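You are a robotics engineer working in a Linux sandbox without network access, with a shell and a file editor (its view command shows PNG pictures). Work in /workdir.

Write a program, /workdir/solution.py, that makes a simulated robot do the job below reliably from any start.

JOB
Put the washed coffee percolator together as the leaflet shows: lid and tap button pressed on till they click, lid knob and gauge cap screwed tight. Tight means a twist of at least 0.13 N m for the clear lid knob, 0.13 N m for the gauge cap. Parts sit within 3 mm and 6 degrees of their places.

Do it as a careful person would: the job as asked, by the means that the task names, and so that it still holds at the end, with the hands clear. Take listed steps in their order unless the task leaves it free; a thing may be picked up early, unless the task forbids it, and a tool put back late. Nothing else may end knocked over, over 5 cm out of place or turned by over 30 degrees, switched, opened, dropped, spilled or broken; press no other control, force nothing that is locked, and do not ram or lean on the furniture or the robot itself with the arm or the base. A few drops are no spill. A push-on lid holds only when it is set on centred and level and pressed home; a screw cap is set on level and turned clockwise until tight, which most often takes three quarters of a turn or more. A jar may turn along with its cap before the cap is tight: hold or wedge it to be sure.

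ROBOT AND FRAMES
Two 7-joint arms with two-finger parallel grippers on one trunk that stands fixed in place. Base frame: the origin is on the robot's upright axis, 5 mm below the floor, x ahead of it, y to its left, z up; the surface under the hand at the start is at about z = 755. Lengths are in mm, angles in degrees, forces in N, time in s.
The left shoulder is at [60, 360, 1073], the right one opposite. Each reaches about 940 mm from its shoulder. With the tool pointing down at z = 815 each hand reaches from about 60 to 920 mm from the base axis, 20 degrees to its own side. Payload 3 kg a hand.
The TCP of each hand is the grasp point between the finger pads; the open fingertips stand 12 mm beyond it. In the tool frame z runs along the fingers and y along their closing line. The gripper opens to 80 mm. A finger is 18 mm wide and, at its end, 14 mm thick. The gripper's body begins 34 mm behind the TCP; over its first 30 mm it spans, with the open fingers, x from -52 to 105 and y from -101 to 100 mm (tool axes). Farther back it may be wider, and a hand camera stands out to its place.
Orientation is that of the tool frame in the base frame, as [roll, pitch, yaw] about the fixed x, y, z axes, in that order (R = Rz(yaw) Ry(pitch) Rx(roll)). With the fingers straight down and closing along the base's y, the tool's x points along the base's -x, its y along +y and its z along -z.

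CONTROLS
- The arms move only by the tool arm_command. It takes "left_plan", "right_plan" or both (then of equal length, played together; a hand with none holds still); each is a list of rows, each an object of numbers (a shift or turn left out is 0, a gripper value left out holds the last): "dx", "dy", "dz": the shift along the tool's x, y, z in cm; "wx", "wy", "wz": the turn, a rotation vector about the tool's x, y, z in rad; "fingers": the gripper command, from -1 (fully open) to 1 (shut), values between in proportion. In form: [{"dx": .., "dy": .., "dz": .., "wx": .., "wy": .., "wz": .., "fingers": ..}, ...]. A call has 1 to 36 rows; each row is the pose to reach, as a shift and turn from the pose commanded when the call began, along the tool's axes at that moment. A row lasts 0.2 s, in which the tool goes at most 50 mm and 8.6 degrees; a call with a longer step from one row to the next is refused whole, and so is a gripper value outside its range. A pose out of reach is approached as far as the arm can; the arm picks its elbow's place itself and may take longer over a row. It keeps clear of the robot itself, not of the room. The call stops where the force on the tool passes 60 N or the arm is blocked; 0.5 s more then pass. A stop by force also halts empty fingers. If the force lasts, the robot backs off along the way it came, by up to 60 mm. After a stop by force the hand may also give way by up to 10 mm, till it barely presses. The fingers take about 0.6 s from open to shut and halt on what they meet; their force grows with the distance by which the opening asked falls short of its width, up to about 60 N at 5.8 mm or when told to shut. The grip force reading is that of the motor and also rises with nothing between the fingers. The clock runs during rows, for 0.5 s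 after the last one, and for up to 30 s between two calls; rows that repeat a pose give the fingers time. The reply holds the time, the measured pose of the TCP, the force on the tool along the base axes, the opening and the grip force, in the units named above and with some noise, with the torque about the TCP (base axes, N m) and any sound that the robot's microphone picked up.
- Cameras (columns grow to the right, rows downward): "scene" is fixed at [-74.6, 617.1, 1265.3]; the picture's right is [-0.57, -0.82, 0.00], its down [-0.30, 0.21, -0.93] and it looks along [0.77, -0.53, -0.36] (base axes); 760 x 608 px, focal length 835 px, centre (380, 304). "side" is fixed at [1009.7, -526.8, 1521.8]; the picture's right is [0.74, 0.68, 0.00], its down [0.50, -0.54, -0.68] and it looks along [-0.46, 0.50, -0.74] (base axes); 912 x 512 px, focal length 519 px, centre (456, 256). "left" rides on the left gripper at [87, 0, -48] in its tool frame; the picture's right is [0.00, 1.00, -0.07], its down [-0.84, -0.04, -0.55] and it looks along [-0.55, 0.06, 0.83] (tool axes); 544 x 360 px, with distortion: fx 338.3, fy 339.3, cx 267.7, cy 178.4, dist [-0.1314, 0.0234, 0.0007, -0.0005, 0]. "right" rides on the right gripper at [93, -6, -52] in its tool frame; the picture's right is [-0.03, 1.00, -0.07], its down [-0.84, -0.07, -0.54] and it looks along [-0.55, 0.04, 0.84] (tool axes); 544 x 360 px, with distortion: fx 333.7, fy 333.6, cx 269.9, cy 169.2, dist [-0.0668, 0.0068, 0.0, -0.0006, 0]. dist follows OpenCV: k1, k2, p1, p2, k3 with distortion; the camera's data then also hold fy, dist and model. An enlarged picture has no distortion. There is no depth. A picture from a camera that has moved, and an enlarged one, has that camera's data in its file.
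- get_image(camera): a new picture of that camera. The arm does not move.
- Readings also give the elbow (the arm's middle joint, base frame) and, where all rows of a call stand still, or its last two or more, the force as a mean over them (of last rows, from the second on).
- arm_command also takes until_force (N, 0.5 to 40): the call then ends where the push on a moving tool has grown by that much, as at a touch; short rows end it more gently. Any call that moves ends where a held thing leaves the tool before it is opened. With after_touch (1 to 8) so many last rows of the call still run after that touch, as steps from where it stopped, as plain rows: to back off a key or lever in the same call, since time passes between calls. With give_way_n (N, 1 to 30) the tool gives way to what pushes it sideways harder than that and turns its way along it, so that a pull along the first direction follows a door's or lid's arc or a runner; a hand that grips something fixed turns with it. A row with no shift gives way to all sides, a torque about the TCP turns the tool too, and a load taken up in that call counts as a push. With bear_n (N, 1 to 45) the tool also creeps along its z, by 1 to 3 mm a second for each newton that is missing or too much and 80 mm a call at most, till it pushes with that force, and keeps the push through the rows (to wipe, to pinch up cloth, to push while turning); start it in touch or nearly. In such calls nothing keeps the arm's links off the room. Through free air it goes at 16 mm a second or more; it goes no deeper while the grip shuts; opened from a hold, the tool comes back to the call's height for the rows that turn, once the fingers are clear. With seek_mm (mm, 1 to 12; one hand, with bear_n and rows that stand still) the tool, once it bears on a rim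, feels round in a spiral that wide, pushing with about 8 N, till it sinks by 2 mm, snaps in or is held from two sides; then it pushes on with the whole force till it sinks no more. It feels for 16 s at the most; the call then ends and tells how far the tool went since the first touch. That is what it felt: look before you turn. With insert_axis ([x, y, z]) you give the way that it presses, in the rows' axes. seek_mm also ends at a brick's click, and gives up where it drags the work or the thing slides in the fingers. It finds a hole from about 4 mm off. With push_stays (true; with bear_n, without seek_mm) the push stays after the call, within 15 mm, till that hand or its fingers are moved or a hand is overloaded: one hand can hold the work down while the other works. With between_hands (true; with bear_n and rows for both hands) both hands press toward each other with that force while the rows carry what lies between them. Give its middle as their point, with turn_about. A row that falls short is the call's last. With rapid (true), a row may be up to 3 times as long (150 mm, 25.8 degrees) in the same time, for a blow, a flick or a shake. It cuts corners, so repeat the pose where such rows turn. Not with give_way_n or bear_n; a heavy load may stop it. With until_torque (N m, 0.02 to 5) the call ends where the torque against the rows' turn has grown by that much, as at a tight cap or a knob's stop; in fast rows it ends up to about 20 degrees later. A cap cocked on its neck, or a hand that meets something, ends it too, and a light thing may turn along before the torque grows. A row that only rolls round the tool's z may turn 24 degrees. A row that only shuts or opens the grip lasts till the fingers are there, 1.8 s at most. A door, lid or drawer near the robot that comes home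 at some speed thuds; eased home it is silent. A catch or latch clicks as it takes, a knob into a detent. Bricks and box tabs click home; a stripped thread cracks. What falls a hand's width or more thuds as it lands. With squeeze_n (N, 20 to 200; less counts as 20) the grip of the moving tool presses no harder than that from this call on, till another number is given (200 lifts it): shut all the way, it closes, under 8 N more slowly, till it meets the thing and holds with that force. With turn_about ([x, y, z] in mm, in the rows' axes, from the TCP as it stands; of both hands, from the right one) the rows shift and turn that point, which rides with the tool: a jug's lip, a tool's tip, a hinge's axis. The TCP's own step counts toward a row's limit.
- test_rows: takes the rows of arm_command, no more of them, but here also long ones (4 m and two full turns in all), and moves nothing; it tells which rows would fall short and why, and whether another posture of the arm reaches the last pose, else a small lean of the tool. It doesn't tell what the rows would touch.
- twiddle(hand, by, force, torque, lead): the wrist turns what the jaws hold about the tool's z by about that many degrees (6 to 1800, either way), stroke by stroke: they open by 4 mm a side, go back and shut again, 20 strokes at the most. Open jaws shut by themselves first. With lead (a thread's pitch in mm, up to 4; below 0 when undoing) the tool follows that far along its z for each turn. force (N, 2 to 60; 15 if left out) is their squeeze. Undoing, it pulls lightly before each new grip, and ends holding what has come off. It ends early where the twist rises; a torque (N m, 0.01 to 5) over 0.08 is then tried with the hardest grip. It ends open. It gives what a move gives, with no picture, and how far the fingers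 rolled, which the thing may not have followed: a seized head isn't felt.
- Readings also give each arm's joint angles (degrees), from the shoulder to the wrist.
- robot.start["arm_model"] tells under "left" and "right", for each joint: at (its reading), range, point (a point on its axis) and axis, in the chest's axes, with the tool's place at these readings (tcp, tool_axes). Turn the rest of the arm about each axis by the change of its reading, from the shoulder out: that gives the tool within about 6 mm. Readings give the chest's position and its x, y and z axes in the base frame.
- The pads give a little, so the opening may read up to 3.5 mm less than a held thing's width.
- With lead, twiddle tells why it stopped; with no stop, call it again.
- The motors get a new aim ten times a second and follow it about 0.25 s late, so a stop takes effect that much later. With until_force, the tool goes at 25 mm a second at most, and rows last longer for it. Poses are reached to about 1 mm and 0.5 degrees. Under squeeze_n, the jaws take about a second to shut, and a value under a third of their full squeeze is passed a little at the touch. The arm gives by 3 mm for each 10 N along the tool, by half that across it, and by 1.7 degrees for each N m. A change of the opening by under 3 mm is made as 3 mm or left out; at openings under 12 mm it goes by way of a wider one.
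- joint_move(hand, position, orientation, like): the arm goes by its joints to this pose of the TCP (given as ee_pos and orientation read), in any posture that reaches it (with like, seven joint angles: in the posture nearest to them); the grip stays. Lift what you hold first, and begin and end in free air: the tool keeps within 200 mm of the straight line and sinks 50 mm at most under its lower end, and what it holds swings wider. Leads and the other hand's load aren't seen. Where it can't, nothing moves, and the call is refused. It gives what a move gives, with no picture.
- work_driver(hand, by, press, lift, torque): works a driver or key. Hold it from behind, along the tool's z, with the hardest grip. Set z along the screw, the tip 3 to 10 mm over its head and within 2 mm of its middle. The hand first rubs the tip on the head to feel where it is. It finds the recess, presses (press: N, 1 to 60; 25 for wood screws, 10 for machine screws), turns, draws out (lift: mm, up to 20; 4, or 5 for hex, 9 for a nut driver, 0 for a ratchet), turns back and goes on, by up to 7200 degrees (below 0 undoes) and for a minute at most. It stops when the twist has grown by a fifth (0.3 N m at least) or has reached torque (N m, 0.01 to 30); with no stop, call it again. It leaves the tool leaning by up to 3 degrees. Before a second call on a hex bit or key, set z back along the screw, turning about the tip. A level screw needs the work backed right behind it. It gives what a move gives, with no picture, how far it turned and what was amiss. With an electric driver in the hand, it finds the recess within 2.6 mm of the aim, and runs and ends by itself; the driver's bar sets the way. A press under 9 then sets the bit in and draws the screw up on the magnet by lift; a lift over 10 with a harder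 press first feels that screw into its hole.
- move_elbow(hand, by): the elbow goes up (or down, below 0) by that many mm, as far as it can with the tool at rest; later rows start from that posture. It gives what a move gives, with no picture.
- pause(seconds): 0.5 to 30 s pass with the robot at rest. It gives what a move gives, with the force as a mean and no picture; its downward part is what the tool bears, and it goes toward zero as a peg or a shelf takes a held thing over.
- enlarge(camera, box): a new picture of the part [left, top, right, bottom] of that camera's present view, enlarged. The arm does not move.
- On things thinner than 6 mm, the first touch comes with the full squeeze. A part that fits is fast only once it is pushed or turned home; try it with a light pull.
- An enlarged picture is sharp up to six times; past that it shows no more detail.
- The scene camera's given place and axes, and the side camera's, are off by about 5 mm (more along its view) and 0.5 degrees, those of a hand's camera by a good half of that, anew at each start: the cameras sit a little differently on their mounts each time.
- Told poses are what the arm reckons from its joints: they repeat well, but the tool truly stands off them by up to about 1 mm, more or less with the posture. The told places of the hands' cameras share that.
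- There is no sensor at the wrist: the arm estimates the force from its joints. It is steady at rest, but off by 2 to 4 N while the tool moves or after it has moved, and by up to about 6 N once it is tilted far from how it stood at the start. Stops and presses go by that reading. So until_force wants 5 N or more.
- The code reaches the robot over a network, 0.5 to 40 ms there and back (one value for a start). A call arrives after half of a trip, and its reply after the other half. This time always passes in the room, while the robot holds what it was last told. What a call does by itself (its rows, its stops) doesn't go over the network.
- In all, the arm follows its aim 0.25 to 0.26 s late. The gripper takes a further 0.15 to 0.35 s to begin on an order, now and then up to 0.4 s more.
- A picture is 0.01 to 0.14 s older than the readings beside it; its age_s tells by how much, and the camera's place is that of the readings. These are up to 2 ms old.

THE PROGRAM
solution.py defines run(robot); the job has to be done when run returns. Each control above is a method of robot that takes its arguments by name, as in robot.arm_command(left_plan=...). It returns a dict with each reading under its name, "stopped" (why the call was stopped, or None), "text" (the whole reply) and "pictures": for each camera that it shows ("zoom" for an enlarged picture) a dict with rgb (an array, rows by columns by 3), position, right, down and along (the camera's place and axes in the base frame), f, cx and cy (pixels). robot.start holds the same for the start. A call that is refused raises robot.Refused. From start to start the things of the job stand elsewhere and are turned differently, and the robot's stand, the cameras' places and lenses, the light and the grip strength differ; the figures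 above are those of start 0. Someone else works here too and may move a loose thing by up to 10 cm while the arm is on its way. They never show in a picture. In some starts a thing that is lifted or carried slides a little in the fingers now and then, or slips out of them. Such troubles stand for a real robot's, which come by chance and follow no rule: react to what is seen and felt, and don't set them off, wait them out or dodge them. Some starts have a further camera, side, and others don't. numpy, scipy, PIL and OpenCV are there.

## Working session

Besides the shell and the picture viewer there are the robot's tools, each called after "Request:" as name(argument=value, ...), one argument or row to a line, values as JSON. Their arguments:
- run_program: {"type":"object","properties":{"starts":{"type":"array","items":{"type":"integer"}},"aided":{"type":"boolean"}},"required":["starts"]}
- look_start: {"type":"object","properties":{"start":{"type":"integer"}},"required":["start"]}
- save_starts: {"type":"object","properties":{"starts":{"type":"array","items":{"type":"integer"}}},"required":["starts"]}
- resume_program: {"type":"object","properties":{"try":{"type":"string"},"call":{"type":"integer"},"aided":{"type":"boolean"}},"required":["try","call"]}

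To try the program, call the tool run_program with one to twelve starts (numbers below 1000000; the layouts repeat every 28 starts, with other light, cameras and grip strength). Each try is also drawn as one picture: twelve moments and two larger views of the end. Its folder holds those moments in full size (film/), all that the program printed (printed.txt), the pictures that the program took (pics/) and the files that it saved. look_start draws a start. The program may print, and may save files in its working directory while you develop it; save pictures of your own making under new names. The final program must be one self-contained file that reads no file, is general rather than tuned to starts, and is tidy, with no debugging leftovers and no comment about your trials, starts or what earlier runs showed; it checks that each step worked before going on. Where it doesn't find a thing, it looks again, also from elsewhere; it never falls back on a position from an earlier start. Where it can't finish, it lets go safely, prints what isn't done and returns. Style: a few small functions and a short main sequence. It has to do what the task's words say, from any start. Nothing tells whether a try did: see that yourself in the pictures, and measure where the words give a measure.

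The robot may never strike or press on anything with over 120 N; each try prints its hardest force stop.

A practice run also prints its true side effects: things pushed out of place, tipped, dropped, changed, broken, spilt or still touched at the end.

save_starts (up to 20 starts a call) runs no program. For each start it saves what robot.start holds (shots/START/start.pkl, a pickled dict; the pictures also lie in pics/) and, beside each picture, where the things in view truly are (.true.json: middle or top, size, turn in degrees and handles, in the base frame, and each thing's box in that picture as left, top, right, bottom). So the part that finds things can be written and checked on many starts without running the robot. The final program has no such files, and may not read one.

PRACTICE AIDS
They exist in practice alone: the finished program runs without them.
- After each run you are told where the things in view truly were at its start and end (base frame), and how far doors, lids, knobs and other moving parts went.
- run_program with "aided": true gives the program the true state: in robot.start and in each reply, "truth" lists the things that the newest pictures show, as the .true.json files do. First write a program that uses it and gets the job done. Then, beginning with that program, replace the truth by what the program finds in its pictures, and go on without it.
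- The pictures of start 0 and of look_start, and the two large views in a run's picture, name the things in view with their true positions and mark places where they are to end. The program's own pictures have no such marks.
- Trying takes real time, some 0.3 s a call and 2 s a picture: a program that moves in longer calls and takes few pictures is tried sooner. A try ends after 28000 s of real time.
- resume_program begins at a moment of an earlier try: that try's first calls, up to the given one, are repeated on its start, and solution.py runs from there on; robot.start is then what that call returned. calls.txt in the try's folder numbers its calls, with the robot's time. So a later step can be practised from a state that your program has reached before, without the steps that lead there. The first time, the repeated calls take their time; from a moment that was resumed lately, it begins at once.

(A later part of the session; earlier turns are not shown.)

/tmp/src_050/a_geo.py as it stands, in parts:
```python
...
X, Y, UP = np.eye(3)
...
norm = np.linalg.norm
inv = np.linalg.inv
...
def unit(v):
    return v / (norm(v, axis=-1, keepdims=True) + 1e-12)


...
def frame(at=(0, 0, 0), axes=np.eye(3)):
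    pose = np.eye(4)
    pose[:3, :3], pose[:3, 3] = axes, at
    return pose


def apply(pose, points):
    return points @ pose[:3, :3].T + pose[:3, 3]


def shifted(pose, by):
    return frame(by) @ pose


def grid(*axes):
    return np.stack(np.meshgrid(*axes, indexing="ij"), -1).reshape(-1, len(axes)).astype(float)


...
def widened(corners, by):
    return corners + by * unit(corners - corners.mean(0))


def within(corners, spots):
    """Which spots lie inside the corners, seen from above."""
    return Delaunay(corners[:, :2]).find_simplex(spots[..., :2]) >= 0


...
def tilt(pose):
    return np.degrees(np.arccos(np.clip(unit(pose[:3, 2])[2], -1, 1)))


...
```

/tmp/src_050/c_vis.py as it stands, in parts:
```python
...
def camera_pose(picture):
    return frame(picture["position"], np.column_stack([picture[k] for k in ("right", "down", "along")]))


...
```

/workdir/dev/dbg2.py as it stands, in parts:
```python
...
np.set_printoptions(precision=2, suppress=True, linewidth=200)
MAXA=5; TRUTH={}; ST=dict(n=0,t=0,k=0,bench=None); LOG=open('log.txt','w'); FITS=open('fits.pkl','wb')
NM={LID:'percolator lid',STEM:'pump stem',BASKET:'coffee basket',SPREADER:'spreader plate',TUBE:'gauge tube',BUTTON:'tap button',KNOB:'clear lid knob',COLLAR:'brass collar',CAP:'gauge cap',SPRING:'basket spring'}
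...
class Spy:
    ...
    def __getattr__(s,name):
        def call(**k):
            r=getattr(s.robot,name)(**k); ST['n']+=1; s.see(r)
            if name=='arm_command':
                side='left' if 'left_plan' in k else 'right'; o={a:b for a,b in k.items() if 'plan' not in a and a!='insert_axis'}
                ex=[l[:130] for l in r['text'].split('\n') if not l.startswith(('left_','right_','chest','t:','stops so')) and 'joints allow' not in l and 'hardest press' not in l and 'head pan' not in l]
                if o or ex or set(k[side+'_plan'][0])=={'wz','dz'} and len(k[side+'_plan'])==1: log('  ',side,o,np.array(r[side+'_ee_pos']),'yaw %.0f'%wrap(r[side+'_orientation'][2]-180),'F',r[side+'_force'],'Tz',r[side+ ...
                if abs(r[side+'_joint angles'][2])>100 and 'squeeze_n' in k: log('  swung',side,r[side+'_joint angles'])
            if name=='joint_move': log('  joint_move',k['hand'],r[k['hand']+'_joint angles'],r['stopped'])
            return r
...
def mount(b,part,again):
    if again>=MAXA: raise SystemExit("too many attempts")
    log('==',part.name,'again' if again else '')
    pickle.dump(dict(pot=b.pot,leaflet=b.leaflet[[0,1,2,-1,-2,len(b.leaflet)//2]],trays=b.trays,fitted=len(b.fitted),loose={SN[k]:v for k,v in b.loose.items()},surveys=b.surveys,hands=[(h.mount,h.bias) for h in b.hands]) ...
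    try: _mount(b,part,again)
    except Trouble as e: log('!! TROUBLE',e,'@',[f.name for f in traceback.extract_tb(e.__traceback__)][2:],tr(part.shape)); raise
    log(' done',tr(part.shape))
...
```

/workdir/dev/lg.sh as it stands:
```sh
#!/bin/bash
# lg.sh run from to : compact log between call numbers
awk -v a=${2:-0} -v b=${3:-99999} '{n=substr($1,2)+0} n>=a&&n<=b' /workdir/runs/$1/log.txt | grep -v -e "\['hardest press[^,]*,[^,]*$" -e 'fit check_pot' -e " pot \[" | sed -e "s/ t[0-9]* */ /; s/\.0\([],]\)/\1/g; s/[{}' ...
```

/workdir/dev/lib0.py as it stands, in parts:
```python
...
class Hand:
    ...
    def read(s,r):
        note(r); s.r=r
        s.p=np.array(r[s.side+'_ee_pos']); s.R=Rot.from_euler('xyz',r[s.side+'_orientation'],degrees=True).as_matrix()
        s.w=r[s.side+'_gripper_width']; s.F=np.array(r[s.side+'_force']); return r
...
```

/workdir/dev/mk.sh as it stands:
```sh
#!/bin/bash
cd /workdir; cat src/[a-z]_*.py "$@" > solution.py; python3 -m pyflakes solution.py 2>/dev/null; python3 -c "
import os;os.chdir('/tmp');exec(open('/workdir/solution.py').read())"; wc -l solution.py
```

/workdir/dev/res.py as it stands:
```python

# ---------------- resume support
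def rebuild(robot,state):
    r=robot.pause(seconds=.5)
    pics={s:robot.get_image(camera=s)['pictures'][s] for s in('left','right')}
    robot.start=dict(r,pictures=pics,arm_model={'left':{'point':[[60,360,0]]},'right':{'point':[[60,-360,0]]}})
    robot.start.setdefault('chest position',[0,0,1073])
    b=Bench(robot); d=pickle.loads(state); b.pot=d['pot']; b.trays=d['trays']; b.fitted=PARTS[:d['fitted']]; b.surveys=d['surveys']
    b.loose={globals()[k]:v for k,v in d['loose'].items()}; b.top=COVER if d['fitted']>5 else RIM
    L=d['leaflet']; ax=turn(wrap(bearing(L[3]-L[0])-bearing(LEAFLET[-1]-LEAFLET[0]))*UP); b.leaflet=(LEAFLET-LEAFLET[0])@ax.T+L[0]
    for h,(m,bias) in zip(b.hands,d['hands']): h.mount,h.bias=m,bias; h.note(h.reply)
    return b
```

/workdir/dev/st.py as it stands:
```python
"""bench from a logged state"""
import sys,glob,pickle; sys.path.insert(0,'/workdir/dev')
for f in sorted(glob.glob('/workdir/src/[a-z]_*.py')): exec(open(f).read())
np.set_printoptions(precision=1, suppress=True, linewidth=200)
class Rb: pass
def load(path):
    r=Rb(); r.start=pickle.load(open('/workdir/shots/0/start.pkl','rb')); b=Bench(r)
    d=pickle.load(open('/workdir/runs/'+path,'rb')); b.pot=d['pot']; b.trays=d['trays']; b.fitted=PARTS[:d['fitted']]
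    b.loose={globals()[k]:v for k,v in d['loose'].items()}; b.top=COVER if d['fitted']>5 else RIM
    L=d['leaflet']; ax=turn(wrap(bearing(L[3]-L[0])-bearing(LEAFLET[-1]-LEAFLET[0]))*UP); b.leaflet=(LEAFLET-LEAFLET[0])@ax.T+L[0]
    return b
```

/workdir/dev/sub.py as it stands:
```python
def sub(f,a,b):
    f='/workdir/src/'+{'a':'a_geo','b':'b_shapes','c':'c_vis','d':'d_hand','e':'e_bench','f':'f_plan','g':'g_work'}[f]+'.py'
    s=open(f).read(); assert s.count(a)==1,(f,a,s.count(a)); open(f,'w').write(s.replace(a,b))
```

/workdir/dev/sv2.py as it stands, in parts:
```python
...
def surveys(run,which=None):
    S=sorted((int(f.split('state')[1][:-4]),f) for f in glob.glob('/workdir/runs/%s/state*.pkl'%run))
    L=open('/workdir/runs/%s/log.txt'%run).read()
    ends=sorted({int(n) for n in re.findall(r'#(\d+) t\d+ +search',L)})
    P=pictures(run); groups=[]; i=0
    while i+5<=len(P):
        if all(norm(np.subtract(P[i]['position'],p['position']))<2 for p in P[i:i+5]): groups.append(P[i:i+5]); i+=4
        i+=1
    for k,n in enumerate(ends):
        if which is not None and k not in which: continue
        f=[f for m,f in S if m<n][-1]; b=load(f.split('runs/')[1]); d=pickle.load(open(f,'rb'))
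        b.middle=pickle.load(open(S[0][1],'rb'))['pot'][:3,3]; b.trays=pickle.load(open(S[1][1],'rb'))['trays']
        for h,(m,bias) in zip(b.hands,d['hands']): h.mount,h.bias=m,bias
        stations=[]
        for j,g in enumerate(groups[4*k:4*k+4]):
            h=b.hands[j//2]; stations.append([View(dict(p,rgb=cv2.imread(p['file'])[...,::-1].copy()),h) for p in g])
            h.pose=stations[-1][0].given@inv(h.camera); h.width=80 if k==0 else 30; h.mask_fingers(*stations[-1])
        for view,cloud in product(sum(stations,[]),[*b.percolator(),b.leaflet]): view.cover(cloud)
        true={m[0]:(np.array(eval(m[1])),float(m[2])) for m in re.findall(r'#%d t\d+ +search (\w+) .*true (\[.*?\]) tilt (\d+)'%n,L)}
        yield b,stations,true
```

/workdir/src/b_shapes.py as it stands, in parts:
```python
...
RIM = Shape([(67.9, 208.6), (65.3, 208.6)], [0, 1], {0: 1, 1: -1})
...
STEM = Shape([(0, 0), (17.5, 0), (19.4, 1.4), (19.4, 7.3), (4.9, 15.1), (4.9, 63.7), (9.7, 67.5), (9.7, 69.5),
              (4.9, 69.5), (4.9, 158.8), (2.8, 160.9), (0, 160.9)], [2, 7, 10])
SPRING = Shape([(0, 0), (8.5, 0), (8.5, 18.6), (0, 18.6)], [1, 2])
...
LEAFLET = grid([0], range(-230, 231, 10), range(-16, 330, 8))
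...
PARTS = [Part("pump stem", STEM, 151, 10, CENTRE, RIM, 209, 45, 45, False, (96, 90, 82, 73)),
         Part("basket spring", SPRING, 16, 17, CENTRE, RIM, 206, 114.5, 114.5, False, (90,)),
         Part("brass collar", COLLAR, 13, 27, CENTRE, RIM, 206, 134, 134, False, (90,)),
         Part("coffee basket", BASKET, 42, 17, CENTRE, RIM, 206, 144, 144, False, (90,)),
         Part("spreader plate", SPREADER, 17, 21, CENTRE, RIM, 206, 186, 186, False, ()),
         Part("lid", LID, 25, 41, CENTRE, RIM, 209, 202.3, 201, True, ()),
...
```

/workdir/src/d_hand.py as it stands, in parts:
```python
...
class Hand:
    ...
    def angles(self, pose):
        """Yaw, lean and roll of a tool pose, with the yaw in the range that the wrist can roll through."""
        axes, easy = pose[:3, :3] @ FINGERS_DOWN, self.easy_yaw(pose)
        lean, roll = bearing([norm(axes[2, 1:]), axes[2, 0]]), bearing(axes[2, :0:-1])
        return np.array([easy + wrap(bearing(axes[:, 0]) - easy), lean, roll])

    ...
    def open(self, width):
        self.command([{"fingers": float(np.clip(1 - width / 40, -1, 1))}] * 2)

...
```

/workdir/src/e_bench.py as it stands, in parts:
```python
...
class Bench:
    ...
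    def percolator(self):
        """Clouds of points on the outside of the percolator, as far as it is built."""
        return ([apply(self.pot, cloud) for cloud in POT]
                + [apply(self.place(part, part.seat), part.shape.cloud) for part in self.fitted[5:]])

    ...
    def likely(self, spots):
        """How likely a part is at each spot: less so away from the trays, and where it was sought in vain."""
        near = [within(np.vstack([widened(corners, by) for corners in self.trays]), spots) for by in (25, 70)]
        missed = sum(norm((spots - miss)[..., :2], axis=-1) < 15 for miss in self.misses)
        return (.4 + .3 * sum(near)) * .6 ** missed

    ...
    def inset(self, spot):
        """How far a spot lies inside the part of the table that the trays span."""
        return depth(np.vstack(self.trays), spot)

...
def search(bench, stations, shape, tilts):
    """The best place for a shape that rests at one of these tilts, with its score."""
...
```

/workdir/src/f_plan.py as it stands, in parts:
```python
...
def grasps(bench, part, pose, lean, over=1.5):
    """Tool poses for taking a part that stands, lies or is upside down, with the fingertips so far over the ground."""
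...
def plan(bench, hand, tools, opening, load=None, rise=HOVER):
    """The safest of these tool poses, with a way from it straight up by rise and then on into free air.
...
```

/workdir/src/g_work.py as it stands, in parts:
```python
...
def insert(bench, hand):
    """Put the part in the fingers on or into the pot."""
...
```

View /tmp/fv.png

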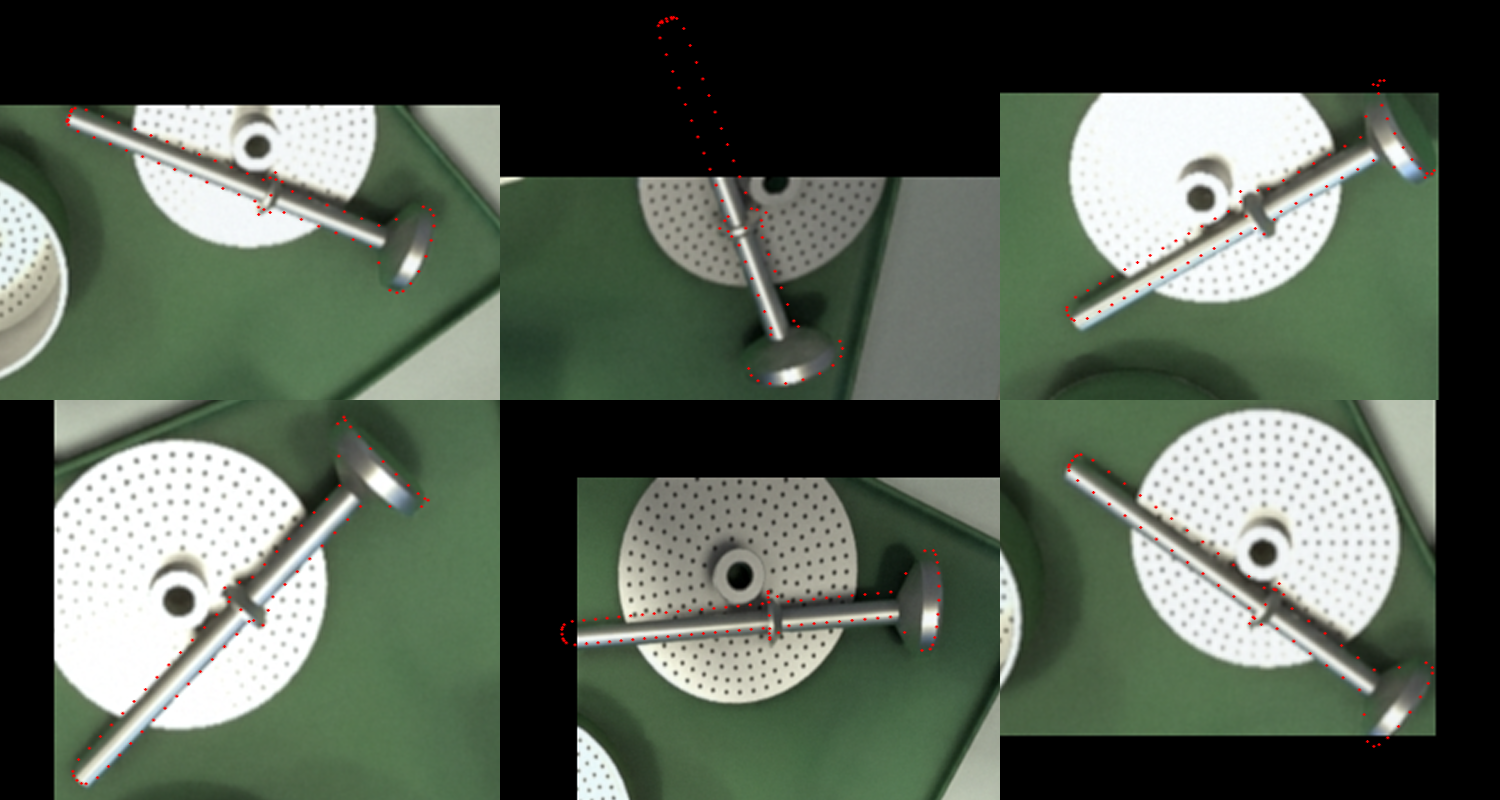

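```bash
cd /workdir && cat > /tmp/a.py <<'E'
import sys; sys.path.insert(0,'/workdir/dev')
from sv2 import *
np.set_printoptions(precision=2, suppress=True, linewidth=200)
for b,st,true in surveys('053_start146',[1,2,3]):
    for m in [],[np.array([730,411,778])]:
        b.misses=m
        s,p=search(b,st,STEM,PARTS[0].tilts); print(len(m),s,apply(p,STEM.middle),tilt(p),flush=True)
E
time OMP_NUM_THREADS=1 python3 /tmp/a.py;  W=230 N=100 dev/lg.sh 053_start160 100 380 | grep  "plan_pick\|carried\|leant\|TROUBLE"| cut -c1-250; grep -n " pot \[" runs/053_start160/log.txt | cut -c1-60
```

```text
0 0.08655552648130788 [730.08 404.07 771.57] 95.38733118268323
1 0.021996280083941194 [ 614.06 -216.95  771.57] 95.81917920759808
0 0.07597994494200296 [728.02 405.58 771.63] 95.33867673381557
1 0.017958400809192455 [752.22 418.55 788.04] 81.97888278823903
0 0.10272234980521738 [728.65 405.41 771.58] 95.31092945203005
1 0.01748979875606303 [715.78 397.45 771.6 ] 95.9573322493862
#107 plan_pick right risk 292.86 [718.9 -140.43 773.9] [165. 0. 0.] up [0. 69. 260.]
#123 carried pot 0 [-125. 0. 0.]
#123 plan_pick right risk 9.77 [718.9 -140.43 773.9] [-30. 3. 0.] up [-57. 0. 260.]
#132 right force: 6 [723.8 -140.9 781.8] yaw -30 F [-1.2 -0.9 0.1] Tz -0.09 w 23.3 [the right forearm leant on something up to 43 N]
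#132 !! TROUBLE something is in the way of the basket spring @ [fetch pick take_hold reach need] true [719 -142 767] tilt 0 z[757 777]
#133 right [724.3 -141. 782.6] yaw -30 F [-0.3 -0.7 0.1] Tz -0.04 w 35.1 [the right forearm leant on something up to 48 N]
#134 right [660.4 -139.6 1024.] yaw -30 F [1.2 -1.2 -0.5] Tz -0.03 w 35.1 [the right forearm leant on something up to 48 N]
#181 carried pot 0 [95. 0. 0.]
#181 plan_pick right risk 5.27 [753.46 -604.72 773.76] [72.96 -37. 0.] up [0. 0. 260.]
#186 !! TROUBLE STOP force]
#218 plan_pick right risk 198.41 [719.48 -140.69 781.79] [-45. 12. 0.] up [-55. 0. 252.]
#232 carried pot 0 [-95. 0. 0.]
#232 plan_pick right risk 14.01 [719.48 -140.69 774.04] [-30. 3. 0.] up [-57. 0. 259.]
#238 !! TROUBLE STOP force]
#287 carried pot 0 [95. 0. 0.]
#287 plan_pick right risk 510.60 [718.3 -135.11 773.69] [143.24 -45. -0.] up [0. 0. 260.]
#301 carried pot 0 [-95. 0. 0.]
#301 plan_pick right risk 181.22 [718.3 -135.11 773.69] [143.24 -45. -0.] up [0. 0. 260.]
#301 plan_pick right risk 34.07 [718.3 -135.11 770.48] [-36.76 0. 0.] up [-58. 0. 263.]
#301 !! TROUBLE the basket spring cannot be reached safely @ [fetch move_aside pick need] true [719 -142 767] tilt 0 z[757 777]
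#345 carried pot 0 [95. 0. 0.]
5:#32 t40  pot [ 603.27 -139.36  756.97] S 1.029 face 160.5 
22:#74 t117  pot [ 602.02 -141.05  756.97] S 1.029 face -172
39:#107 t170  pot [ 602.45 -140.47  756.97] S 1.029 face -17
47:#123 t227  pot [ 476.59 -139.59  756.97] S 1.029 face -17
60:#139 t284  pot [ 470.01 -137.23  756.97] S 1.029 face -16
76:#181 t358  pot [ 566.31 -135.74  756.97] S 1.029 face -16
85:#192 t401  pot [ 566.17 -135.75  756.97] S 1.029 face -16
103:#232 t472  pot [ 470.98 -134.79  756.97] S 1.029 face -1
112:#245 t525  pot [ 471.16 -134.95  756.97] S 1.029 face -1
129:#287 t599  pot [ 567.75 -132.56  756.97] S 1.029 face -1
139:#301 t641  pot [ 472.42 -131.32  756.97] S 1.029 face -1
148:#305 t658  pot [ 472.49 -131.3   756.97] S 1.029 face -1
165:#345 t729  pot [ 569.34 -130.27  756.97] S 1.029 face -1
175:#361 t786  pot [ 473.5  -128.62  756.97] S 1.029 face -1
real	8m49.028s
user	8m43.261s
sys	0m0.201s
```

```bash
cd /workdir && cat > /tmp/a.py <<'E'
exec(open('/workdir/dev/st.py').read())
b=load('053_start160/'+sorted(f for f in __import__('os').listdir('runs/053_start160') if f.startswith('state10'))[0]); h=b.hands[1]
part=PARTS[1]; pose=b.loose[SPRING]; print(pose[:3,3], b.trays, b.leaflet[np.argmin(norm(b.leaflet-pose[:3,3],axis=1))])
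pot0=b.pot
SL0=SLOPES
for pot in (476,-139),(490,-60),(500,-100),(520,-50):
  b.pot=frame([*pot,pot0[2,3]],pot0[:3,:3]); print(pot,'inset',b.inset(b.pot[:3,3]))
  for name,SLOPES,rise in ('now',SL0,30),('low',SL0,20),('flat',np.vstack([SL0,[(-1.2,0,1),(-1,-1,1),(-1,1,1),(-.5,-.5,1)]]),20):
    o=[]
    for lean in (0,3,8,16,23,29,35,42,48):
        p=plan(b,h,grasps(b,part,pose,lean),part.width+9,(SPRING,pose),rise); o.append('%d:%.0f@%.0f'%(lean,min(p.risk,99),h.angles(p.way[0])[0]))
    print('  ',name,*o)
E
time OMP_NUM_THREADS=1 python3 /tmp/a.py; W=260 dev/lg.sh 053_start160 181 187;W=260 dev/lg.sh 053_start160 233 239
```

```text
[ 718.9 -140.4  757.4] [array([[836. ,  21.7, 771. ],
       [505.2,  34.9, 771. ],
       [515.7, 296.3, 771. ],
       [846.4, 283. , 771. ]]), array([[ 730.5, -576.7,  771. ],
       [ 396.5, -472.3,  771. ],
       [ 471. , -234. ,  771. ],
       [ 805. , -338.4,  771. ]])] [ 768. -149.  892.]
(476, -139) inset 27.494109943769562
   now 0:20@-30 3:9@-30 8:51@-60 16:92@-75 23:65@-75 29:69@60 35:39@45 42:99@45 48:99@45
   low 0:17@-30 3:8@-30 8:42@-60 16:74@-75 23:55@-75 29:51@60 35:42@45 42:99@45 48:99@45
   flat 0:17@-30 3:8@-30 8:24@-75 16:30@-75 23:26@-75 29:41@60 35:34@45 42:99@45 48:99@60
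(490, -60) inset 29.219322355854086
   now 0:24@-30 3:44@-30 8:99@-105 16:99@-105 23:89@60 29:19@-0 35:36@45 42:99@60 48:99@60
   low 0:21@-30 3:44@-30 8:99@120 16:99@60 23:81@60 29:19@-0 35:38@45 42:99@60 48:99@60
   flat 0:21@-30 3:34@240 8:45@240 16:41@-105 23:44@-105 29:19@-0 35:27@60 42:99@60 48:99@60
(500, -100) inset 45.23245774048857
   now 0:99@-30 3:92@225 8:99@240 16:99@-15 23:99@-15 29:99@-45 35:99@45 42:99@45 48:99@45
   low 0:99@-30 3:87@225 8:99@120 16:99@-15 23:99@-15 29:99@-45 35:99@45 42:99@45 48:99@60
   flat 0:99@-30 3:57@135 8:56@240 16:42@-105 23:44@-105 29:61@-90 35:44@60 42:99@60 48:99@60
(520, -50) inset 57.33196535099837
   now 0:99@-30 3:99@120 8:99@-15 16:99@-15 23:99@-30 29:27@-0 35:99@60 42:99@45 48:99@45
   low 0:99@-30 3:99@120 8:99@120 16:99@-15 23:99@-30 29:29@-0 35:99@60 42:99@45 48:99@60
   flat 0:99@-30 3:92@135 8:95@120 16:99@75 23:99@75 29:29@-0 35:54@60 42:99@60 48:99@60
#181 carried pot 0 [95. 0. 0.]
#181 plan_pick right risk 5.27 [753.46 -604.72 773.76] [72.96 -37. 0.] up [0. 0. 260.]
#181 remedies [(5.3 move_ spring) (7.8 g [-27 75]) (7.8 g [40 69]) (7.8 g [-30 17]) (7.8 g [33 12]) (7.8 g [94 16])]
#186 right [753.5 -605.3 867.4] yaw 72 F [-0.5 -1 0.5] Tz 0.15 w 25.2 [STOP force]
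#186 !! TROUBLE STOP force]
#238 right [716.9 -140.7 813.2] yaw -30 F [0.4 -1 -0.6] Tz 0.11 w 23.3 [STOP force]
#238 !! TROUBLE STOP force]
real	1m7.748s
user	0m40.295s
sys	0m27.401s
```

```bash
cd /workdir && cat > /tmp/a.py <<'E'
exec(open('/workdir/dev/st.py').read())
import json,os
ims=[]
for run in '053_start160','053_start146','053_start144','053_start141':
    b=load(run+'/state30.pkl'); 
    cam='side' if os.path.exists('runs/%s/pics/000_side.png'%run) and 0 else 'scene'
    j=json.load(open('runs/%s/pics/000_%s.json'%(run,cam))); im=cv2.imread('runs/%s/pics/000_%s.png'%(run,cam))
    C=inv(camera_pose(j)); L=b.leaflet; a=L[0]; e=unit((L[-44]-L[0])); n=np.cross(e,UP); mid=a+230*e
    for off,col in (0,(0,0,255)),(50,(0,255,0)),(100,(255,0,0)):
        for s in range(-700,701,25):
            p=apply(C,mid+s*e+off*n); cv2.circle(im,(int(j['cx']+j['f']*p[0]/p[2]),int(j['cy']+j['f']*p[1]/p[2])),2,col,-1)
    ims.append(im[100:560,:640])
cv2.imwrite('/tmp/fv.png',np.vstack([np.hstack(ims[:2]),np.hstack(ims[2:])]))
E
OMP_NUM_THREADS=1 python3 /tmp/a.py
```

```text
(no output)
```

View /tmp/fv.png

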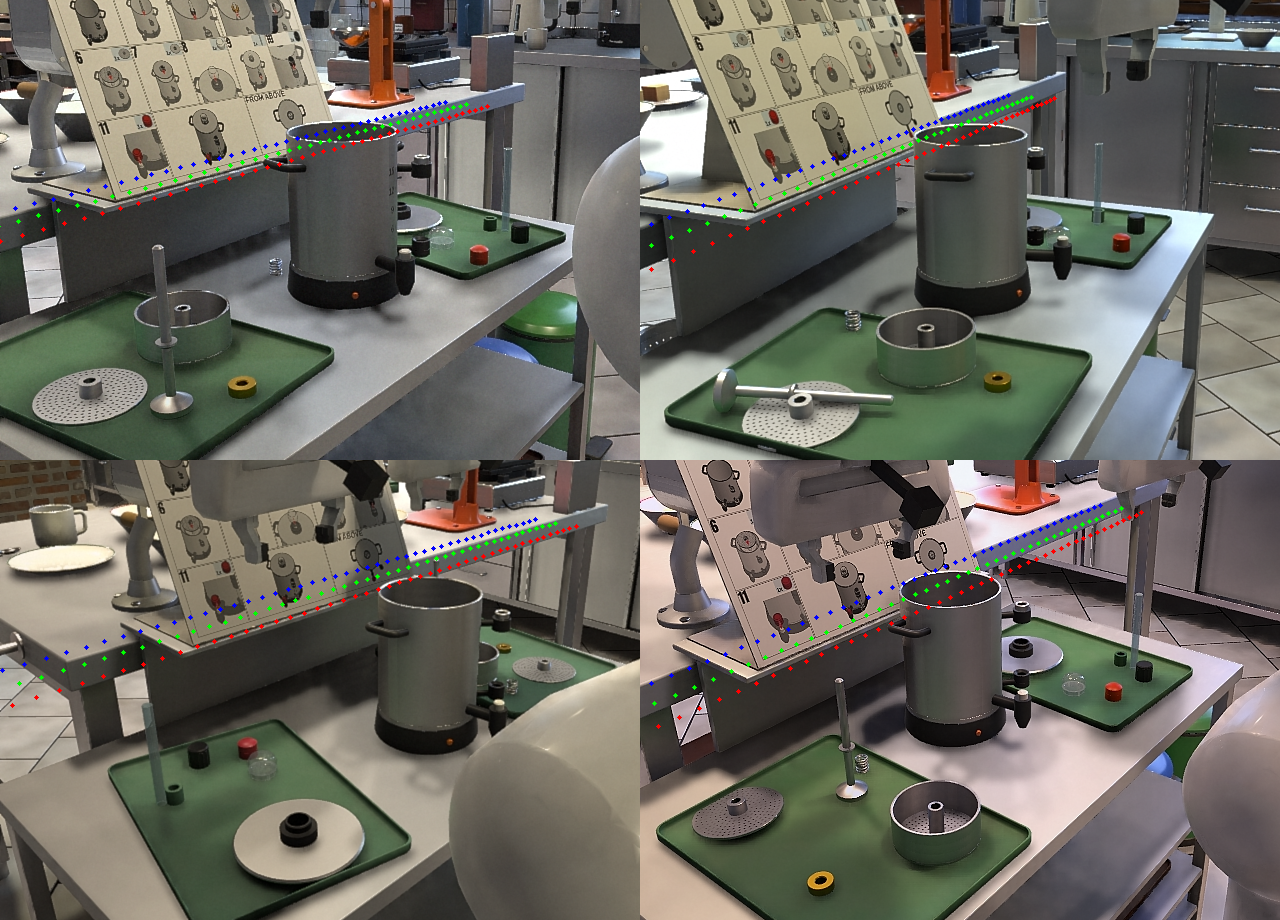

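```bash
cd /workdir && cat > /tmp/e.py <<'E'
import sys; sys.path.insert(0,'dev')
from sub import sub
sub('b','''LEAFLET[:, 0] = .53 * LEAFLET[:, 2].clip(0)
''','''LEAFLET[:, 0] = .53 * LEAFLET[:, 2].clip(0)
COUNTER = grid([95], range(-700, 701, 12), range(-30, 100, 15))
''')
sub('e','''self.pot, self.top, self.middle, self.leaflet, self.trays = frame([650, 0, 755]), RIM, None, None, []''',
 '''self.pot, self.top, self.middle, self.backdrop, self.trays = frame([650, 0, 755]), RIM, None, [], []''')
sub('e','''"""Points on the leaflet, the trays' rims''','''"""Points on the backdrop, the trays' rims''')
sub('e','np.vstack([self.leaflet, *rims','np.vstack([*self.backdrop, *rims')
sub('e','''    """Find the leaflet's stand, which overhangs the table behind the pot, by its front edge."""''',
'''    """Find the leaflet's stand, which overhangs the table in front of a counter, by its front edge."""''')
sub('e','''    bench.leaflet = apply(shifted(poses[pose], spots[spot]), LEAFLET)''','''    bench.backdrop = [apply(shifted(poses[pose], spots[spot]), cloud) for cloud in (LEAFLET, COUNTER)]''')
sub('e','[*bench.percolator(), bench.leaflet]','bench.percolator() + bench.backdrop')
sub('e','''        """How likely a part is at each spot: less so away from the trays, and where it was sought in vain."""
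        near = [within(np.vstack([widened(corners, by) for corners in self.trays]), spots) for by in (25, 70)]
        missed = sum(norm((spots - miss)[..., :2], axis=-1) < 15 for miss in self.misses)
        return (.4 + .3 * sum(near)) * .6 ** missed
''','''        """How likely a part is at each spot: less so away from the trays."""
        near = [within(np.vstack([widened(corners, by) for corners in self.trays]), spots) for by in (25, 70)]
        return .4 + .3 * sum(near)
''')
sub('e','''    """Fit a shape to the enlarged views of a place, and score it. The stem must show in all of them, foot and all."""''',
'''    """Fit a shape to the enlarged views of a place and score it: lower where it was sought in vain, 0 if too faint.

    The stem must show in all of the views, foot and all.
    """''')
sub('e','''    return score[0] * bench.likely(apply(pose, shape.middle)), pose
''','''    spot = apply(pose, shape.middle)
    score, missed = score[0] * bench.likely(spot), sum(norm((spot - miss)[:2]) < 15 for miss in bench.misses)
    return (score > .045) * score * .6 ** missed, pose
''')
sub('e','if score > .045:','if score > 0:')
E
python3 /tmp/e.py
sed -i 's/leaflet=b.leaflet\[\[0,1,2,-1,-2,len(b.leaflet)\/\/2\]\]/leaflet=b.backdrop[0][[0,1,2,-1,-2,len(LEAFLET)\/\/2]]/' dev/dbg2.py
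sed -i 's/b.leaflet=(LEAFLET-LEAFLET\[0\])@ax.T+L\[0\]/b.backdrop=[(c-LEAFLET[0])@ax.T+L[0] for c in (LEAFLET,COUNTER)]; b.leaflet=b.backdrop[0]/' dev/st.py dev/res.py
sed -i 's/\[\*b.percolator(),b.leaflet\]/b.percolator()+b.backdrop/' dev/sv2.py
grep -n "leaflet" dev/res.py dev/st.py dev/dbg2.py | cut -c1-220; dev/mk.sh dev/dbg2.py; ls -d runs/04[0-7]*; tail -n 30 dev/e7.py dev/e8.py dev/e9.py | cut -c1-200
```

```text
dev/res.py:10:    L=d['leaflet']; ax=turn(wrap(bearing(L[3]-L[0])-bearing(LEAFLET[-1]-LEAFLET[0]))*UP); b.backdrop=[(c-LEAFLET[0])@ax.T+L[0] for c in (LEAFLET,COUNTER)]; b.leaflet=b.backdrop[0]
dev/st.py:10:    L=d['leaflet']; ax=turn(wrap(bearing(L[3]-L[0])-bearing(LEAFLET[-1]-LEAFLET[0]))*UP); b.backdrop=[(c-LEAFLET[0])@ax.T+L[0] for c in (LEAFLET,COUNTER)]; b.leaflet=b.backdrop[0]
dev/dbg2.py:66:    pickle.dump(dict(pot=b.pot,leaflet=b.backdrop[0][[0,1,2,-1,-2,len(LEAFLET)//2]],trays=b.trays,fitted=len(b.fitted),loose={SN[k]:v for k,v in b.loose.items()},surveys=b.surveys,hands=[(h.mount,h.bias) f
1490 solution.py
runs/040_start3
runs/041_start3
runs/042_start3
runs/043_start3
runs/044_start8
runs/045_start9
runs/046_start9
runs/047_start9
==> dev/e7.py <==
    n=int(abs(by)/rate)+1
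    return h.command([dict(wz=float(np.radians(by)*i/n),dz=dz/10*i/n) for i in range(1,n+1)],**k)
def rel():
    print('    rel',wrap(get('knob')['yaw']-get('percolator lid')['yaw']),'lid',wrap(get('percolator lid')['yaw']-get('percolator')['yaw']),'pot',get('percolator')['yaw'],get('percolator lid')['centre
def run(robot):
    robot=Spy(robot); r=robot.pause(seconds=.5); robot.start=dict(r,pictures={s:robot.get_image(camera=s)['pictures'][s] for s in('left','right')})
    L,h=Hand(robot,'left'),Hand(robot,'right'); pot=np.array(STATE['potR']); L.mount=np.array(STATE['L']); h.mount=np.array(STATE['R'])
    say(h); rel(); h.open(46); roll(h,-160)
    face=get('percolator')['yaw']-90; p=pot@frame(113*heading(face)); ty=wrap(face+180)-15
    g=lambda: frame(apply(p,UP*66),attitude(ty,35))
    L.open(45); L.move(shifted(g(),UP*150+Y*150-X*50),g()@frame(-70*UP)); say(L,'pre'); V=[L.look(apply(p,UP*65),35)]
    L.move(g()@frame(-35*UP)); V.append(L.look(apply(p,UP*65),35))
    p2,f=fit(V,TAP,p,[3,3,1,0,0,0],12); print('tap',p[:3,3],p2[:3,3],f); p=p2
    L.move(g(),step=12); L.settle(g()); L.shut(40); say(L,'hold'); rel()
    h.shut(40)
    for by,rate,tq in[(60,22,.3),(60,8,.3),(20,4,.3)]:
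        roll(h,by,by/130,rate=rate,until_torque=tq); say(h,'roll %s'%tq); rel()
    h.open(46); roll(h,-40); L.open(45); L.move(g()@frame(-70*UP)); h.shut(40)
    for bear,tq in[(0,.15),(0,.2),(0,.25),(20,.3),(20,.45),(20,.6)]:
        if bear: h.command([{}]*3,bear_n=bear)
        roll(h,6,rate=2,until_torque=tq,**(dict(bear_n=bear) if bear else {})); say(h,'drag %s %s'%(bear,tq)); rel()
        if bear: h.command([{}]*3,bear_n=1)
        h.open(46); h.shut(40); say(h,'regrip')
    h.open(46); face=get('percolator')['yaw']-90; p=pot@frame(113*heading(face)); ty=wrap(face+180)-15
    L.move(g()@frame(-70*UP)); V=[L.look(apply(p,UP*65),35)]
    L.move(g()@frame(-35*UP)); V.append(L.look(apply(p,UP*65),35))
    p,f=fit(V,TAP,p,[3,3,1,0,0,0],20); print(f); L.move(g(),step=12); L.settle(g()); L.shut(60); h.shut(200)
    for tq in(.5,.8,1.2,2):
        roll(h,15,rate=3,until_torque=tq); say(h,'roll %s'%tq); rel(); h.open(46); h.shut(200)
    h.open(46); h.move(shifted(h.pose,UP*50)); L.open(45); L.move(g()@frame(-70*UP))

==> dev/e8.py <==
def run(robot):
    robot=Spy(robot); H=[Hand(robot,s) for s in('left','right')]; D=[]
    def snap(h,tag,box=(0,0,544,360)):
        D.append((h.side,tag,robot.enlarge(camera=h.side,box=list(box))['pictures']['zoom']))
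    def go(h,g):
        h.move(g); e=norm(h.at-g[:3,3])
        if e>3: say(h,'SHORT %.0f'%e)
    for h in H: go(h,frame([380,h.sign*230,1250],attitude(-h.sign*28,7)))
    for h in H: snap(h,'first')
    t=TRUTH['coffee percolator']; face=t['yaw']-90; z0,z1=t['foot_top_z']
    C=np.array(t['centre'])-25.3*heading(face); C[2]=z1
    go(H[1],H[1].aimed(C-40*UP,55,15,480))
    for h in H:
        for a in [(-20,0,230),(20,30,220),(30,0,300,(.3*h.sign,-.2)),(30,-12,180),(90,0,230,(-.25*h.sign,0))]:
            go(h,h.aimed(C,*a)); v=h.look(C,115); D.append((h.side,'cal',dict(rgb=v.rgb,f=v.f,cx=v.centre[0]+.5,cy=v.centre[1]+.5,position=v.given[:3,3],right=v.given[:3,0],down=v.given[:3,1],along=v.
        M=C+[0,h.sign*235,-205]
        for a in [(10,-10,520),(80,-8,450)]:
            go(h,h.aimed(M,*a)); snap(h,'wide')
            for b in[(0,0,300,198),(244,0,544,198),(0,162,300,360),(244,162,544,360)]: snap(h,'quad',b)
        go(h,h.aimed(C-40*UP,55,15,480)); v=h.look(C-40*UP,150); D.append((h.side,'watch',dict(rgb=v.rgb,f=v.f,cx=v.centre[0]+.5,cy=v.centre[1]+.5,position=v.given[:3,3],right=v.given[:3,0],down=v.giv
    pickle.dump((D,TRUTH,TRAYS),open('survey.pkl','wb'))

==> dev/e9.py <==

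def run(robot):
    b=Bench(robot); out=[]
    for h in b.hands:
        o=b.other(h); s=h.sign
        h.move(frame([480,200*s,1100],attitude(0)))
        o.move(o.aimed(np.array([480,170*s,1180]),90,57,480))
        for at,ang in (([480,170*s,1060],(0,0)),([480,170*s,1060],(-90*s,0)),([480,100*s,1180],(-90*s,88))):
            h.move(frame(at,attitude(*ang))); v=o.look(apply(h.pose,-100*UP),190)
            out.append((h.sign,pack(v),h.pose))
        h.move(frame([480,300*s,1100],attitude(0)))
    pickle.dump(out,open('g.pkl','wb'))
```

```bash
cd /workdir && for r in 041_start3 042_start3 043_start3 044_start8; do echo == $r; sed -n '/^STATE=/,$p' runs/$r/solution.py | tail -n +2 | cut -c1-220 | head -24; W=150 N=28 dev/lg.sh $r 8 | grep -v "fit \|search" | cut -c1-150; done
```

```text
== 041_start3
def run(robot):
    robot=Spy(robot); b=rebuild(robot,STATE); part=PARTS[len(b.fitted)]; pose=b.loose[part.shape]; at=pose[:3,3]
    hand=min(b.hands,key=lambda h:norm(h.at-at)); helper=b.other(hand)
    hand.way=[hand.pose,shifted(hand.pose,30*UP),shifted(hand.pose,[-50,0,240])]
    tray=min(b.trays,key=lambda t:norm(t.mean(0)-at))
    mids=(tray+np.roll(tray,1,0))/2; ns=unit(tray.mean(0)-mids); ds=((at-mids)*ns).sum(1); inward=ns[ds.argmin()]
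    print('gaps',ds,'inward',inward)
    opts=[]
    for d,a,lean in product((130,160,190,220),range(-60,61,15),(0,20,35,50)):
        p=at+d*turn(a*UP)@inward; p[2]=b.ground(p)+droop(lean)+2
        if within(widened(tray,-35),p):
            pl=plan(b,helper,[frame(p,attitude(bearing(at-p)+k,lean)) for k in(-30,0,30)],0)
            opts.append((pl.risk+(a/25)**2+((190-d-2*lean)/20 if 190-d-2*lean>0 else 0),d,a,lean,pl.way))
    r,d,a,lean,way=min(opts,key=first); print('helper',r,d,a,lean,way[0][:3,3],helper.angles(way[0]))
    def show(tag):
        r=robot.get_image(camera='scene'); T=[(t['name'][:9],t['centre'],t.get('tilt'),t.get('yaw')) for t in r['truth'] if t['name'] in(NM[part.shape],'green parts tray')]
        r=robot.pause(seconds=.5); hand.note(r); helper.note(r); print(tag,hand.at,r[hand.side+'_force'],r[hand.side+'_ft_torque'],hand.width,'| H',helper.at,r[helper.side+'_force'],T[:2])
    helper.shut(40); b.enter(helper,way); helper.move(way[1],step=CAREFUL); print(helper.feel(shifted(way[0],-8*UP))); helper.bear(45,push_stays=True)
    pull=unit((helper.at-at)*[1,1,0]); mid=hand.at.copy()
    hand.open(40); hand.move(shifted(hand.pose,3*UP)); tool=frame(mid-1*UP,attitude(bearing(pull)+90,0)); hand.move(shifted(tool,4*UP)); hand.feel(shifted(tool,-3*UP))
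    hand.shut(200); show('held'); p0=hand.pose.copy()
    for k in range(1,14):
        hand.command(hand.rows([shifted(p0,(k+s)*2*pull) for s in(0,.5,1,1,1,1)]))
        F=hand.reply[hand.side+'_force']; print(k,hand.at,F,hand.width,hand.reply['stopped'])
#8 right bear_n: 45 push_stays: True [646. 112.8 767.4] yaw 69 F [-11.3 -6.5 46.6] Tz 0.08 w 0.0 
#11 left [813.8 251.3 778.8] yaw -51 F [-1.1 -0.1 2.4] Tz -0.15 w 39.6 [the left forearm leant on something up to 15 N]
#12 left force: 6 [812.6 247.3 775.7] yaw -52 F [0.5 1.7 2.8] Tz -0.03 w 39.6 [the left forearm leant on something up to 20 N "STOP force]
#13 left squeeze_n: 200 [815.3 253.8 775.3] yaw -52 F [7 8.9 2.6] Tz -0.44 w 20.0 
#23 left [807.4 249.9 775.1] yaw -52 F [0.1 2.2 2.1] Tz -0.37 w 20.0 [STOP force]
== 042_start3
def run(robot):
    robot=Spy(robot); b=rebuild(robot,STATE); part=PARTS[len(b.fitted)]; pose=b.loose[part.shape]; at=pose[:3,3]
    hand=min(b.hands,key=lambda h:norm(h.at-at)); helper=b.other(hand)
    hand.way=[hand.pose,shifted(hand.pose,30*UP),shifted(hand.pose,[-50,0,240])]
    tray=min(b.trays,key=lambda t:norm(t.mean(0)-at))
    mids=(tray+np.roll(tray,1,0))/2; ns=unit(tray.mean(0)-mids); ds=((at-mids)*ns).sum(1); inward=ns[ds.argmin()]
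    print('gaps',ds,'inward',inward)
    opts=[]
    for d,a,lean in product((130,160,190,220),range(-60,61,15),(0,20,35,50)):
        p=at+d*turn(a*UP)@inward; p[2]=b.ground(p)+droop(lean)+2
        if within(widened(tray,-35),p):
            pl=plan(b,helper,[frame(p,attitude(bearing(at-p)+k,lean)) for k in(-30,0,30)],0)
            opts.append((pl.risk+(a/25)**2+((190-d-2*lean)/20 if 190-d-2*lean>0 else 0),d,a,lean,pl.way))
    r,d,a,lean,way=min(opts,key=first); print('helper',r,d,a,lean,way[0][:3,3],helper.angles(way[0]))
    def show(tag):
        T=robot.get_image(camera='scene')['truth']; p=[t for t in T if t['name']==NM[part.shape]][0]; t=min((t for t in T if t['name']=='green parts tray'),key=lambda t:norm(np.subtract(t['centre'],p['centre'])))
        r=robot.pause(seconds=.5); hand.note(r); helper.note(r)
        print(tag,hand.at.round(1),r[hand.side+'_force'],'| H',helper.at.round(1),r[helper.side+'_force'],'rel',(turn(-t['yaw']*UP)@np.subtract(p['centre'],t['centre'])).round(1),p['yaw']-t['yaw'],p['tilt'],'tray',t['cen
    helper.shut(40); b.enter(helper,way); helper.move(way[1],step=CAREFUL); print(helper.feel(shifted(way[0],-8*UP))); helper.bear(34,push_stays=True)
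    pull=unit((helper.at-at)*[1,1,0]); mid=hand.at.copy()
    hand.open(40); hand.move(shifted(hand.pose,3*UP)); tool=frame(mid-1*UP,attitude(bearing(pull)+90,0)); hand.move(shifted(tool,4*UP)); hand.feel(shifted(tool,-3*UP))
    hand.shut(200); show('held'); p0=hand.pose.copy()
    for k in range(12):
        r=hand.command([{}]*1 and [{'dx':0}]*30,bear_n=min(45,30+3*k),insert_axis=(hand.pose[:3,:3].T@pull).tolist(),push_stays=True)
#8 right bear_n: 34 push_stays: True [644.4 112.3 767.3] yaw 69 F [-7.5 -3 34.4] Tz 0.14 w 0.0 
#12 left force: 6 [812.8 247.5 775.8] yaw -52 F [0.3 1.3 3.4] Tz -0.1 w 39.6 ["STOP force]
#13 left squeeze_n: 200 [814.3 252.3 775.2] yaw -52 F [3.9 6.9 1.5] Tz -0.5 w 20.0 
#16 left bear_n: 30 push_stays: True [801.5 245.8 775.7] yaw -52 F [1.5 0.5 0.5] Tz -0.11 w 19.6 [STOP force]
== 043_start3
def run(robot):
    robot=Spy(robot); b=rebuild(robot,STATE)
    hand=min(b.hands,key=lambda h:h.at[2])
    def test(tag):
        tw=[]
        for by in 3,2,2,2,-3,-2,-2,-2:
            hand.twist(by,3); tw.append(np.sign(by)*hand.torque)
        print(tag,np.round(tw,2),'%.2f'%np.mean(tw))
    test('down')
    hand.move(shifted(hand.pose,6*UP),step=10); test('6')
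    hand.move(shifted(hand.pose,14*UP),step=10); test('20')
    hand.move(shifted(hand.pose,-19*UP),step=10); hand.open(hand.width+14); hand.move(shifted(hand.pose,30*UP),step=10); test('air'); test('air')
#9 left [813.2 248.2 774.3] yaw -95 F [1.4 0 2.2] Tz -0.14 w 20.4 
#10 left [813. 248. 774.4] yaw -92 F [0.4 0.9 2.5] Tz -0.08 w 20.4 
#11 left [812.7 248.2 774.5] yaw -90 F [0.7 0.6 2] Tz -0.16 w 20.4 
#14 left [812.7 248.6 778.9] yaw -95 F [-0.8 -0.5 -1.2] Tz -0.07 w 20.4 
#15 left [812.5 248.4 780.] yaw -97 F [-1.1 0.3 -1.9] Tz -0.21 w 20.4 
#16 left [812.8 248.3 779.6] yaw -99 F [-0.2 0.8 -1.5] Tz -0.02 w 20.4 
#18 left [812.9 248.2 779.] yaw -94 F [-1.4 -1.1 -1.7] Tz -0.01 w 20.4 
#19 left [812.8 248.2 779.6] yaw -93 F [-0.9 -1.6 -3.4] Tz 0.04 w 20.4 
#20 left [812.3 248.7 779.3] yaw -90 F [-1.7 0.1 -3] Tz -0.07 w 20.4 
#23 left [812.7 248.4 794.9] yaw -95 F [-0.9 -1.3 -3.3] Tz -0.18 w 20.0 
#24 left [813.3 248.2 793.8] yaw -97 F [-0.6 -1 -1.3] Tz -0.15 w 20.0 
#25 left [812.9 248.3 794.4] yaw -99 F [0.5 -0.8 -2.9] Tz -0.22 w 20.0 
#27 left [812.8 248.6 794.4] yaw -94 F [0.8 -0.7 -3.1] Tz -0.14 w 20.0 
#28 left [813. 248.4 794.] yaw -92 F [0.3 -0.9 -1.1] Tz -0.02 w 20.0 
#29 left [813.1 248.4 793.9] yaw -90 F [1 -0.5 -1.6] Tz 0.07 w 20.0 
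#34 left [812.8 248.8 805.4] yaw -96 F [-0.6 -1.2 0.3] Tz -0.06 w 33.6 
#35 left [813.3 247.9 805.1] yaw -97 F [-0.7 -0.2 -0.6] Tz 0.0 w 33.6 
#36 left [813.2 248.1 805.] yaw -99 F [1.5 -0.5 -0.7] Tz -0.15 w 33.6 
#38 left [813.2 248.4 804.9] yaw -94 F [0.5 -0.2 1.3] Tz -0.23 w 33.6 
#39 left [813.4 248.8 805.4] yaw -92 F [-1.6 2 1.2] Tz -0.21 w 33.6 
#40 left [813.4 249.1 805.2] yaw -90 F [-0.1 0.8 1.9] Tz -0.25 w 33.6 
#42 left [813.3 248.6 805.6] yaw -95 F [-1.4 0 -0.5] Tz -0.15 w 33.6 
#43 left [813.3 248.5 805.9] yaw -97 F [-1.2 1.3 -0.8] Tz -0.15 w 33.6 
#44 left [813.3 248.4 805.2] yaw -100 F [-1.4 0.4 0] Tz -0.07 w 33.6 
#46 left [813.3 248.8 805.3] yaw -94 F [-0.4 -1.5 1.4] Tz -0.06 w 33.6 
#47 left [813.4 248.9 805.3] yaw -92 F [-0.7 -1.3 2.4] Tz -0.05 w 33.6 
#48 left [812.9 248.5 805.4] yaw -90 F [-0.3 0.4 1.6] Tz -0.13 w 33.6 
== 044_start8
def run(robot):
    robot=Spy(robot); b=rebuild(robot,STATE)
    hand=min(b.hands,key=lambda h:h.at[2])
    def test(tag):
        tw=[]
        for by in 3,2,2,2,-3,-2,-2,-2:
            hand.twist(by,3); tw.append(np.sign(by)*hand.torque)
        print(tag,np.round(tw,2),'%.2f'%np.mean(tw))
    test('down')
    hand.move(shifted(hand.pose,6*UP),step=10); test('6')
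    hand.move(shifted(hand.pose,14*UP),step=10); test('20')
    hand.move(shifted(hand.pose,-19*UP),step=10); hand.open(hand.width+14); hand.move(shifted(hand.pose,30*UP),step=10); test('air'); test('air')
#9 right [265.5 49.6 767.] yaw 130 F [0.2 -0.1 -0.3] Tz -0.08 w 25.2 
#10 right [265.4 49.4 766.9] yaw 132 F [0.6 -0.3 -0.1] Tz -0.22 w 25.2 
#11 right [265.5 49.3 767.] yaw 134 F [1.5 0.2 0.2] Tz -0.2 w 25.2 
#14 right [265.1 48.8 771.5] yaw 130 F [-0.4 0.9 -3.4] Tz -0.04 w 25.2 
#15 right [265.1 48.7 771.7] yaw 128 F [0 0.5 -3.3] Tz 0.06 w 25.2 
#16 right [264.9 48.8 771.2] yaw 126 F [0.5 0.7 -3.6] Tz 0.11 w 25.2 
#18 right [265.4 48.9 771.6] yaw 130 F [1.1 0.2 -3.1] Tz -0.16 w 25.2 
#19 right [265.3 48.5 771.7] yaw 132 F [1 0.5 -3.1] Tz -0.07 w 25.2 
#20 right [265.3 49.3 771.9] yaw 134 F [0.1 -0.6 -2.7] Tz -0.2 w 25.2 
#23 right [265.4 48.4 786.] yaw 130 F [0.8 0.3 -4.4] Tz -0.05 w 25.2 
#24 right [265. 48.7 786.6] yaw 128 F [0.3 -0.3 -4.5] Tz -0.05 w 25.2 
#25 right [264.7 48.3 786.2] yaw 126 F [-0.4 -0.7 -3.8] Tz -0.01 w 25.2 
#27 right [264.8 49.4 787.] yaw 131 F [0.1 -0.4 -3.9] Tz -0.09 w 25.2 
#28 right [265.3 48.7 786.5] yaw 132 F [0.2 -0.8 -4.1] Tz -0.12 w 25.2 
#29 right [265.2 49.1 786.3] yaw 135 F [-0.5 -0.7 -3.4] Tz -0.15 w 25.2 
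#34 right [265.6 48.9 797.4] yaw 130 F [0.2 -0.5 -0.5] Tz -0.07 w 39.1 
#35 right [265.6 48.9 797.4] yaw 128 F [1.1 0 -1] Tz -0.06 w 39.1 
#36 right [265.6 48.9 797.4] yaw 126 F [0.6 0.1 -1] Tz -0.08 w 39.1 
#38 right [265.4 48.9 797.2] yaw 130 F [0.6 0 -0.9] Tz -0.07 w 39.1 
#39 right [265.9 48.9 797.5] yaw 133 F [1 -0.5 -0.9] Tz -0.01 w 39.1 
#40 right [265.9 49. 797.4] yaw 134 F [1.2 -0.8 -1.8] Tz 0.02 w 39.1 
#42 right [266. 48.9 797.5] yaw 130 F [1.3 -0.3 -1.2] Tz -0.02 w 39.1 
#43 right [265.9 48.9 797.5] yaw 128 F [0.3 -0.9 -1.1] Tz -0.05 w 39.1 
#44 right [266.1 48.6 797.4] yaw 126 F [0.4 -0.5 -1.3] Tz -0.03 w 39.1 
#46 right [265.7 48.9 797.3] yaw 131 F [0.5 0.1 -0.2] Tz -0.08 w 39.1 
#47 right [265.3 49.1 797.3] yaw 133 F [0.4 -0.5 -0.7] Tz -0.06 w 39.1 
#48 right [265.5 49. 797.3] yaw 135 F [0.5 -1.1 -1.1] Tz -0.07 w 39.1 
```

```bash
cd /workdir && python3 - <<'E'
s=open('dev/dbg2.py').read()
s=s.replace("FITS=open('fits.pkl','wb')","FITS=open('fits.pkl','wb'); JL=open('joints.txt','w')")
s=s.replace("                if abs(r[side+'_joint angles'][2])>100","                print([ST['n'],side,*[list(r[side+q]) for q in('_ee_pos','_orientation','_joint angles','_elbow')],'leant' in r['text']],file=JL,flush=True)\n                if abs(r[side+'_joint angles'][2])>100")
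open('dev/dbg2.py','w').write(s)
E
dev/mk.sh dev/dbg2.py
```

```text
1491 solution.py
```

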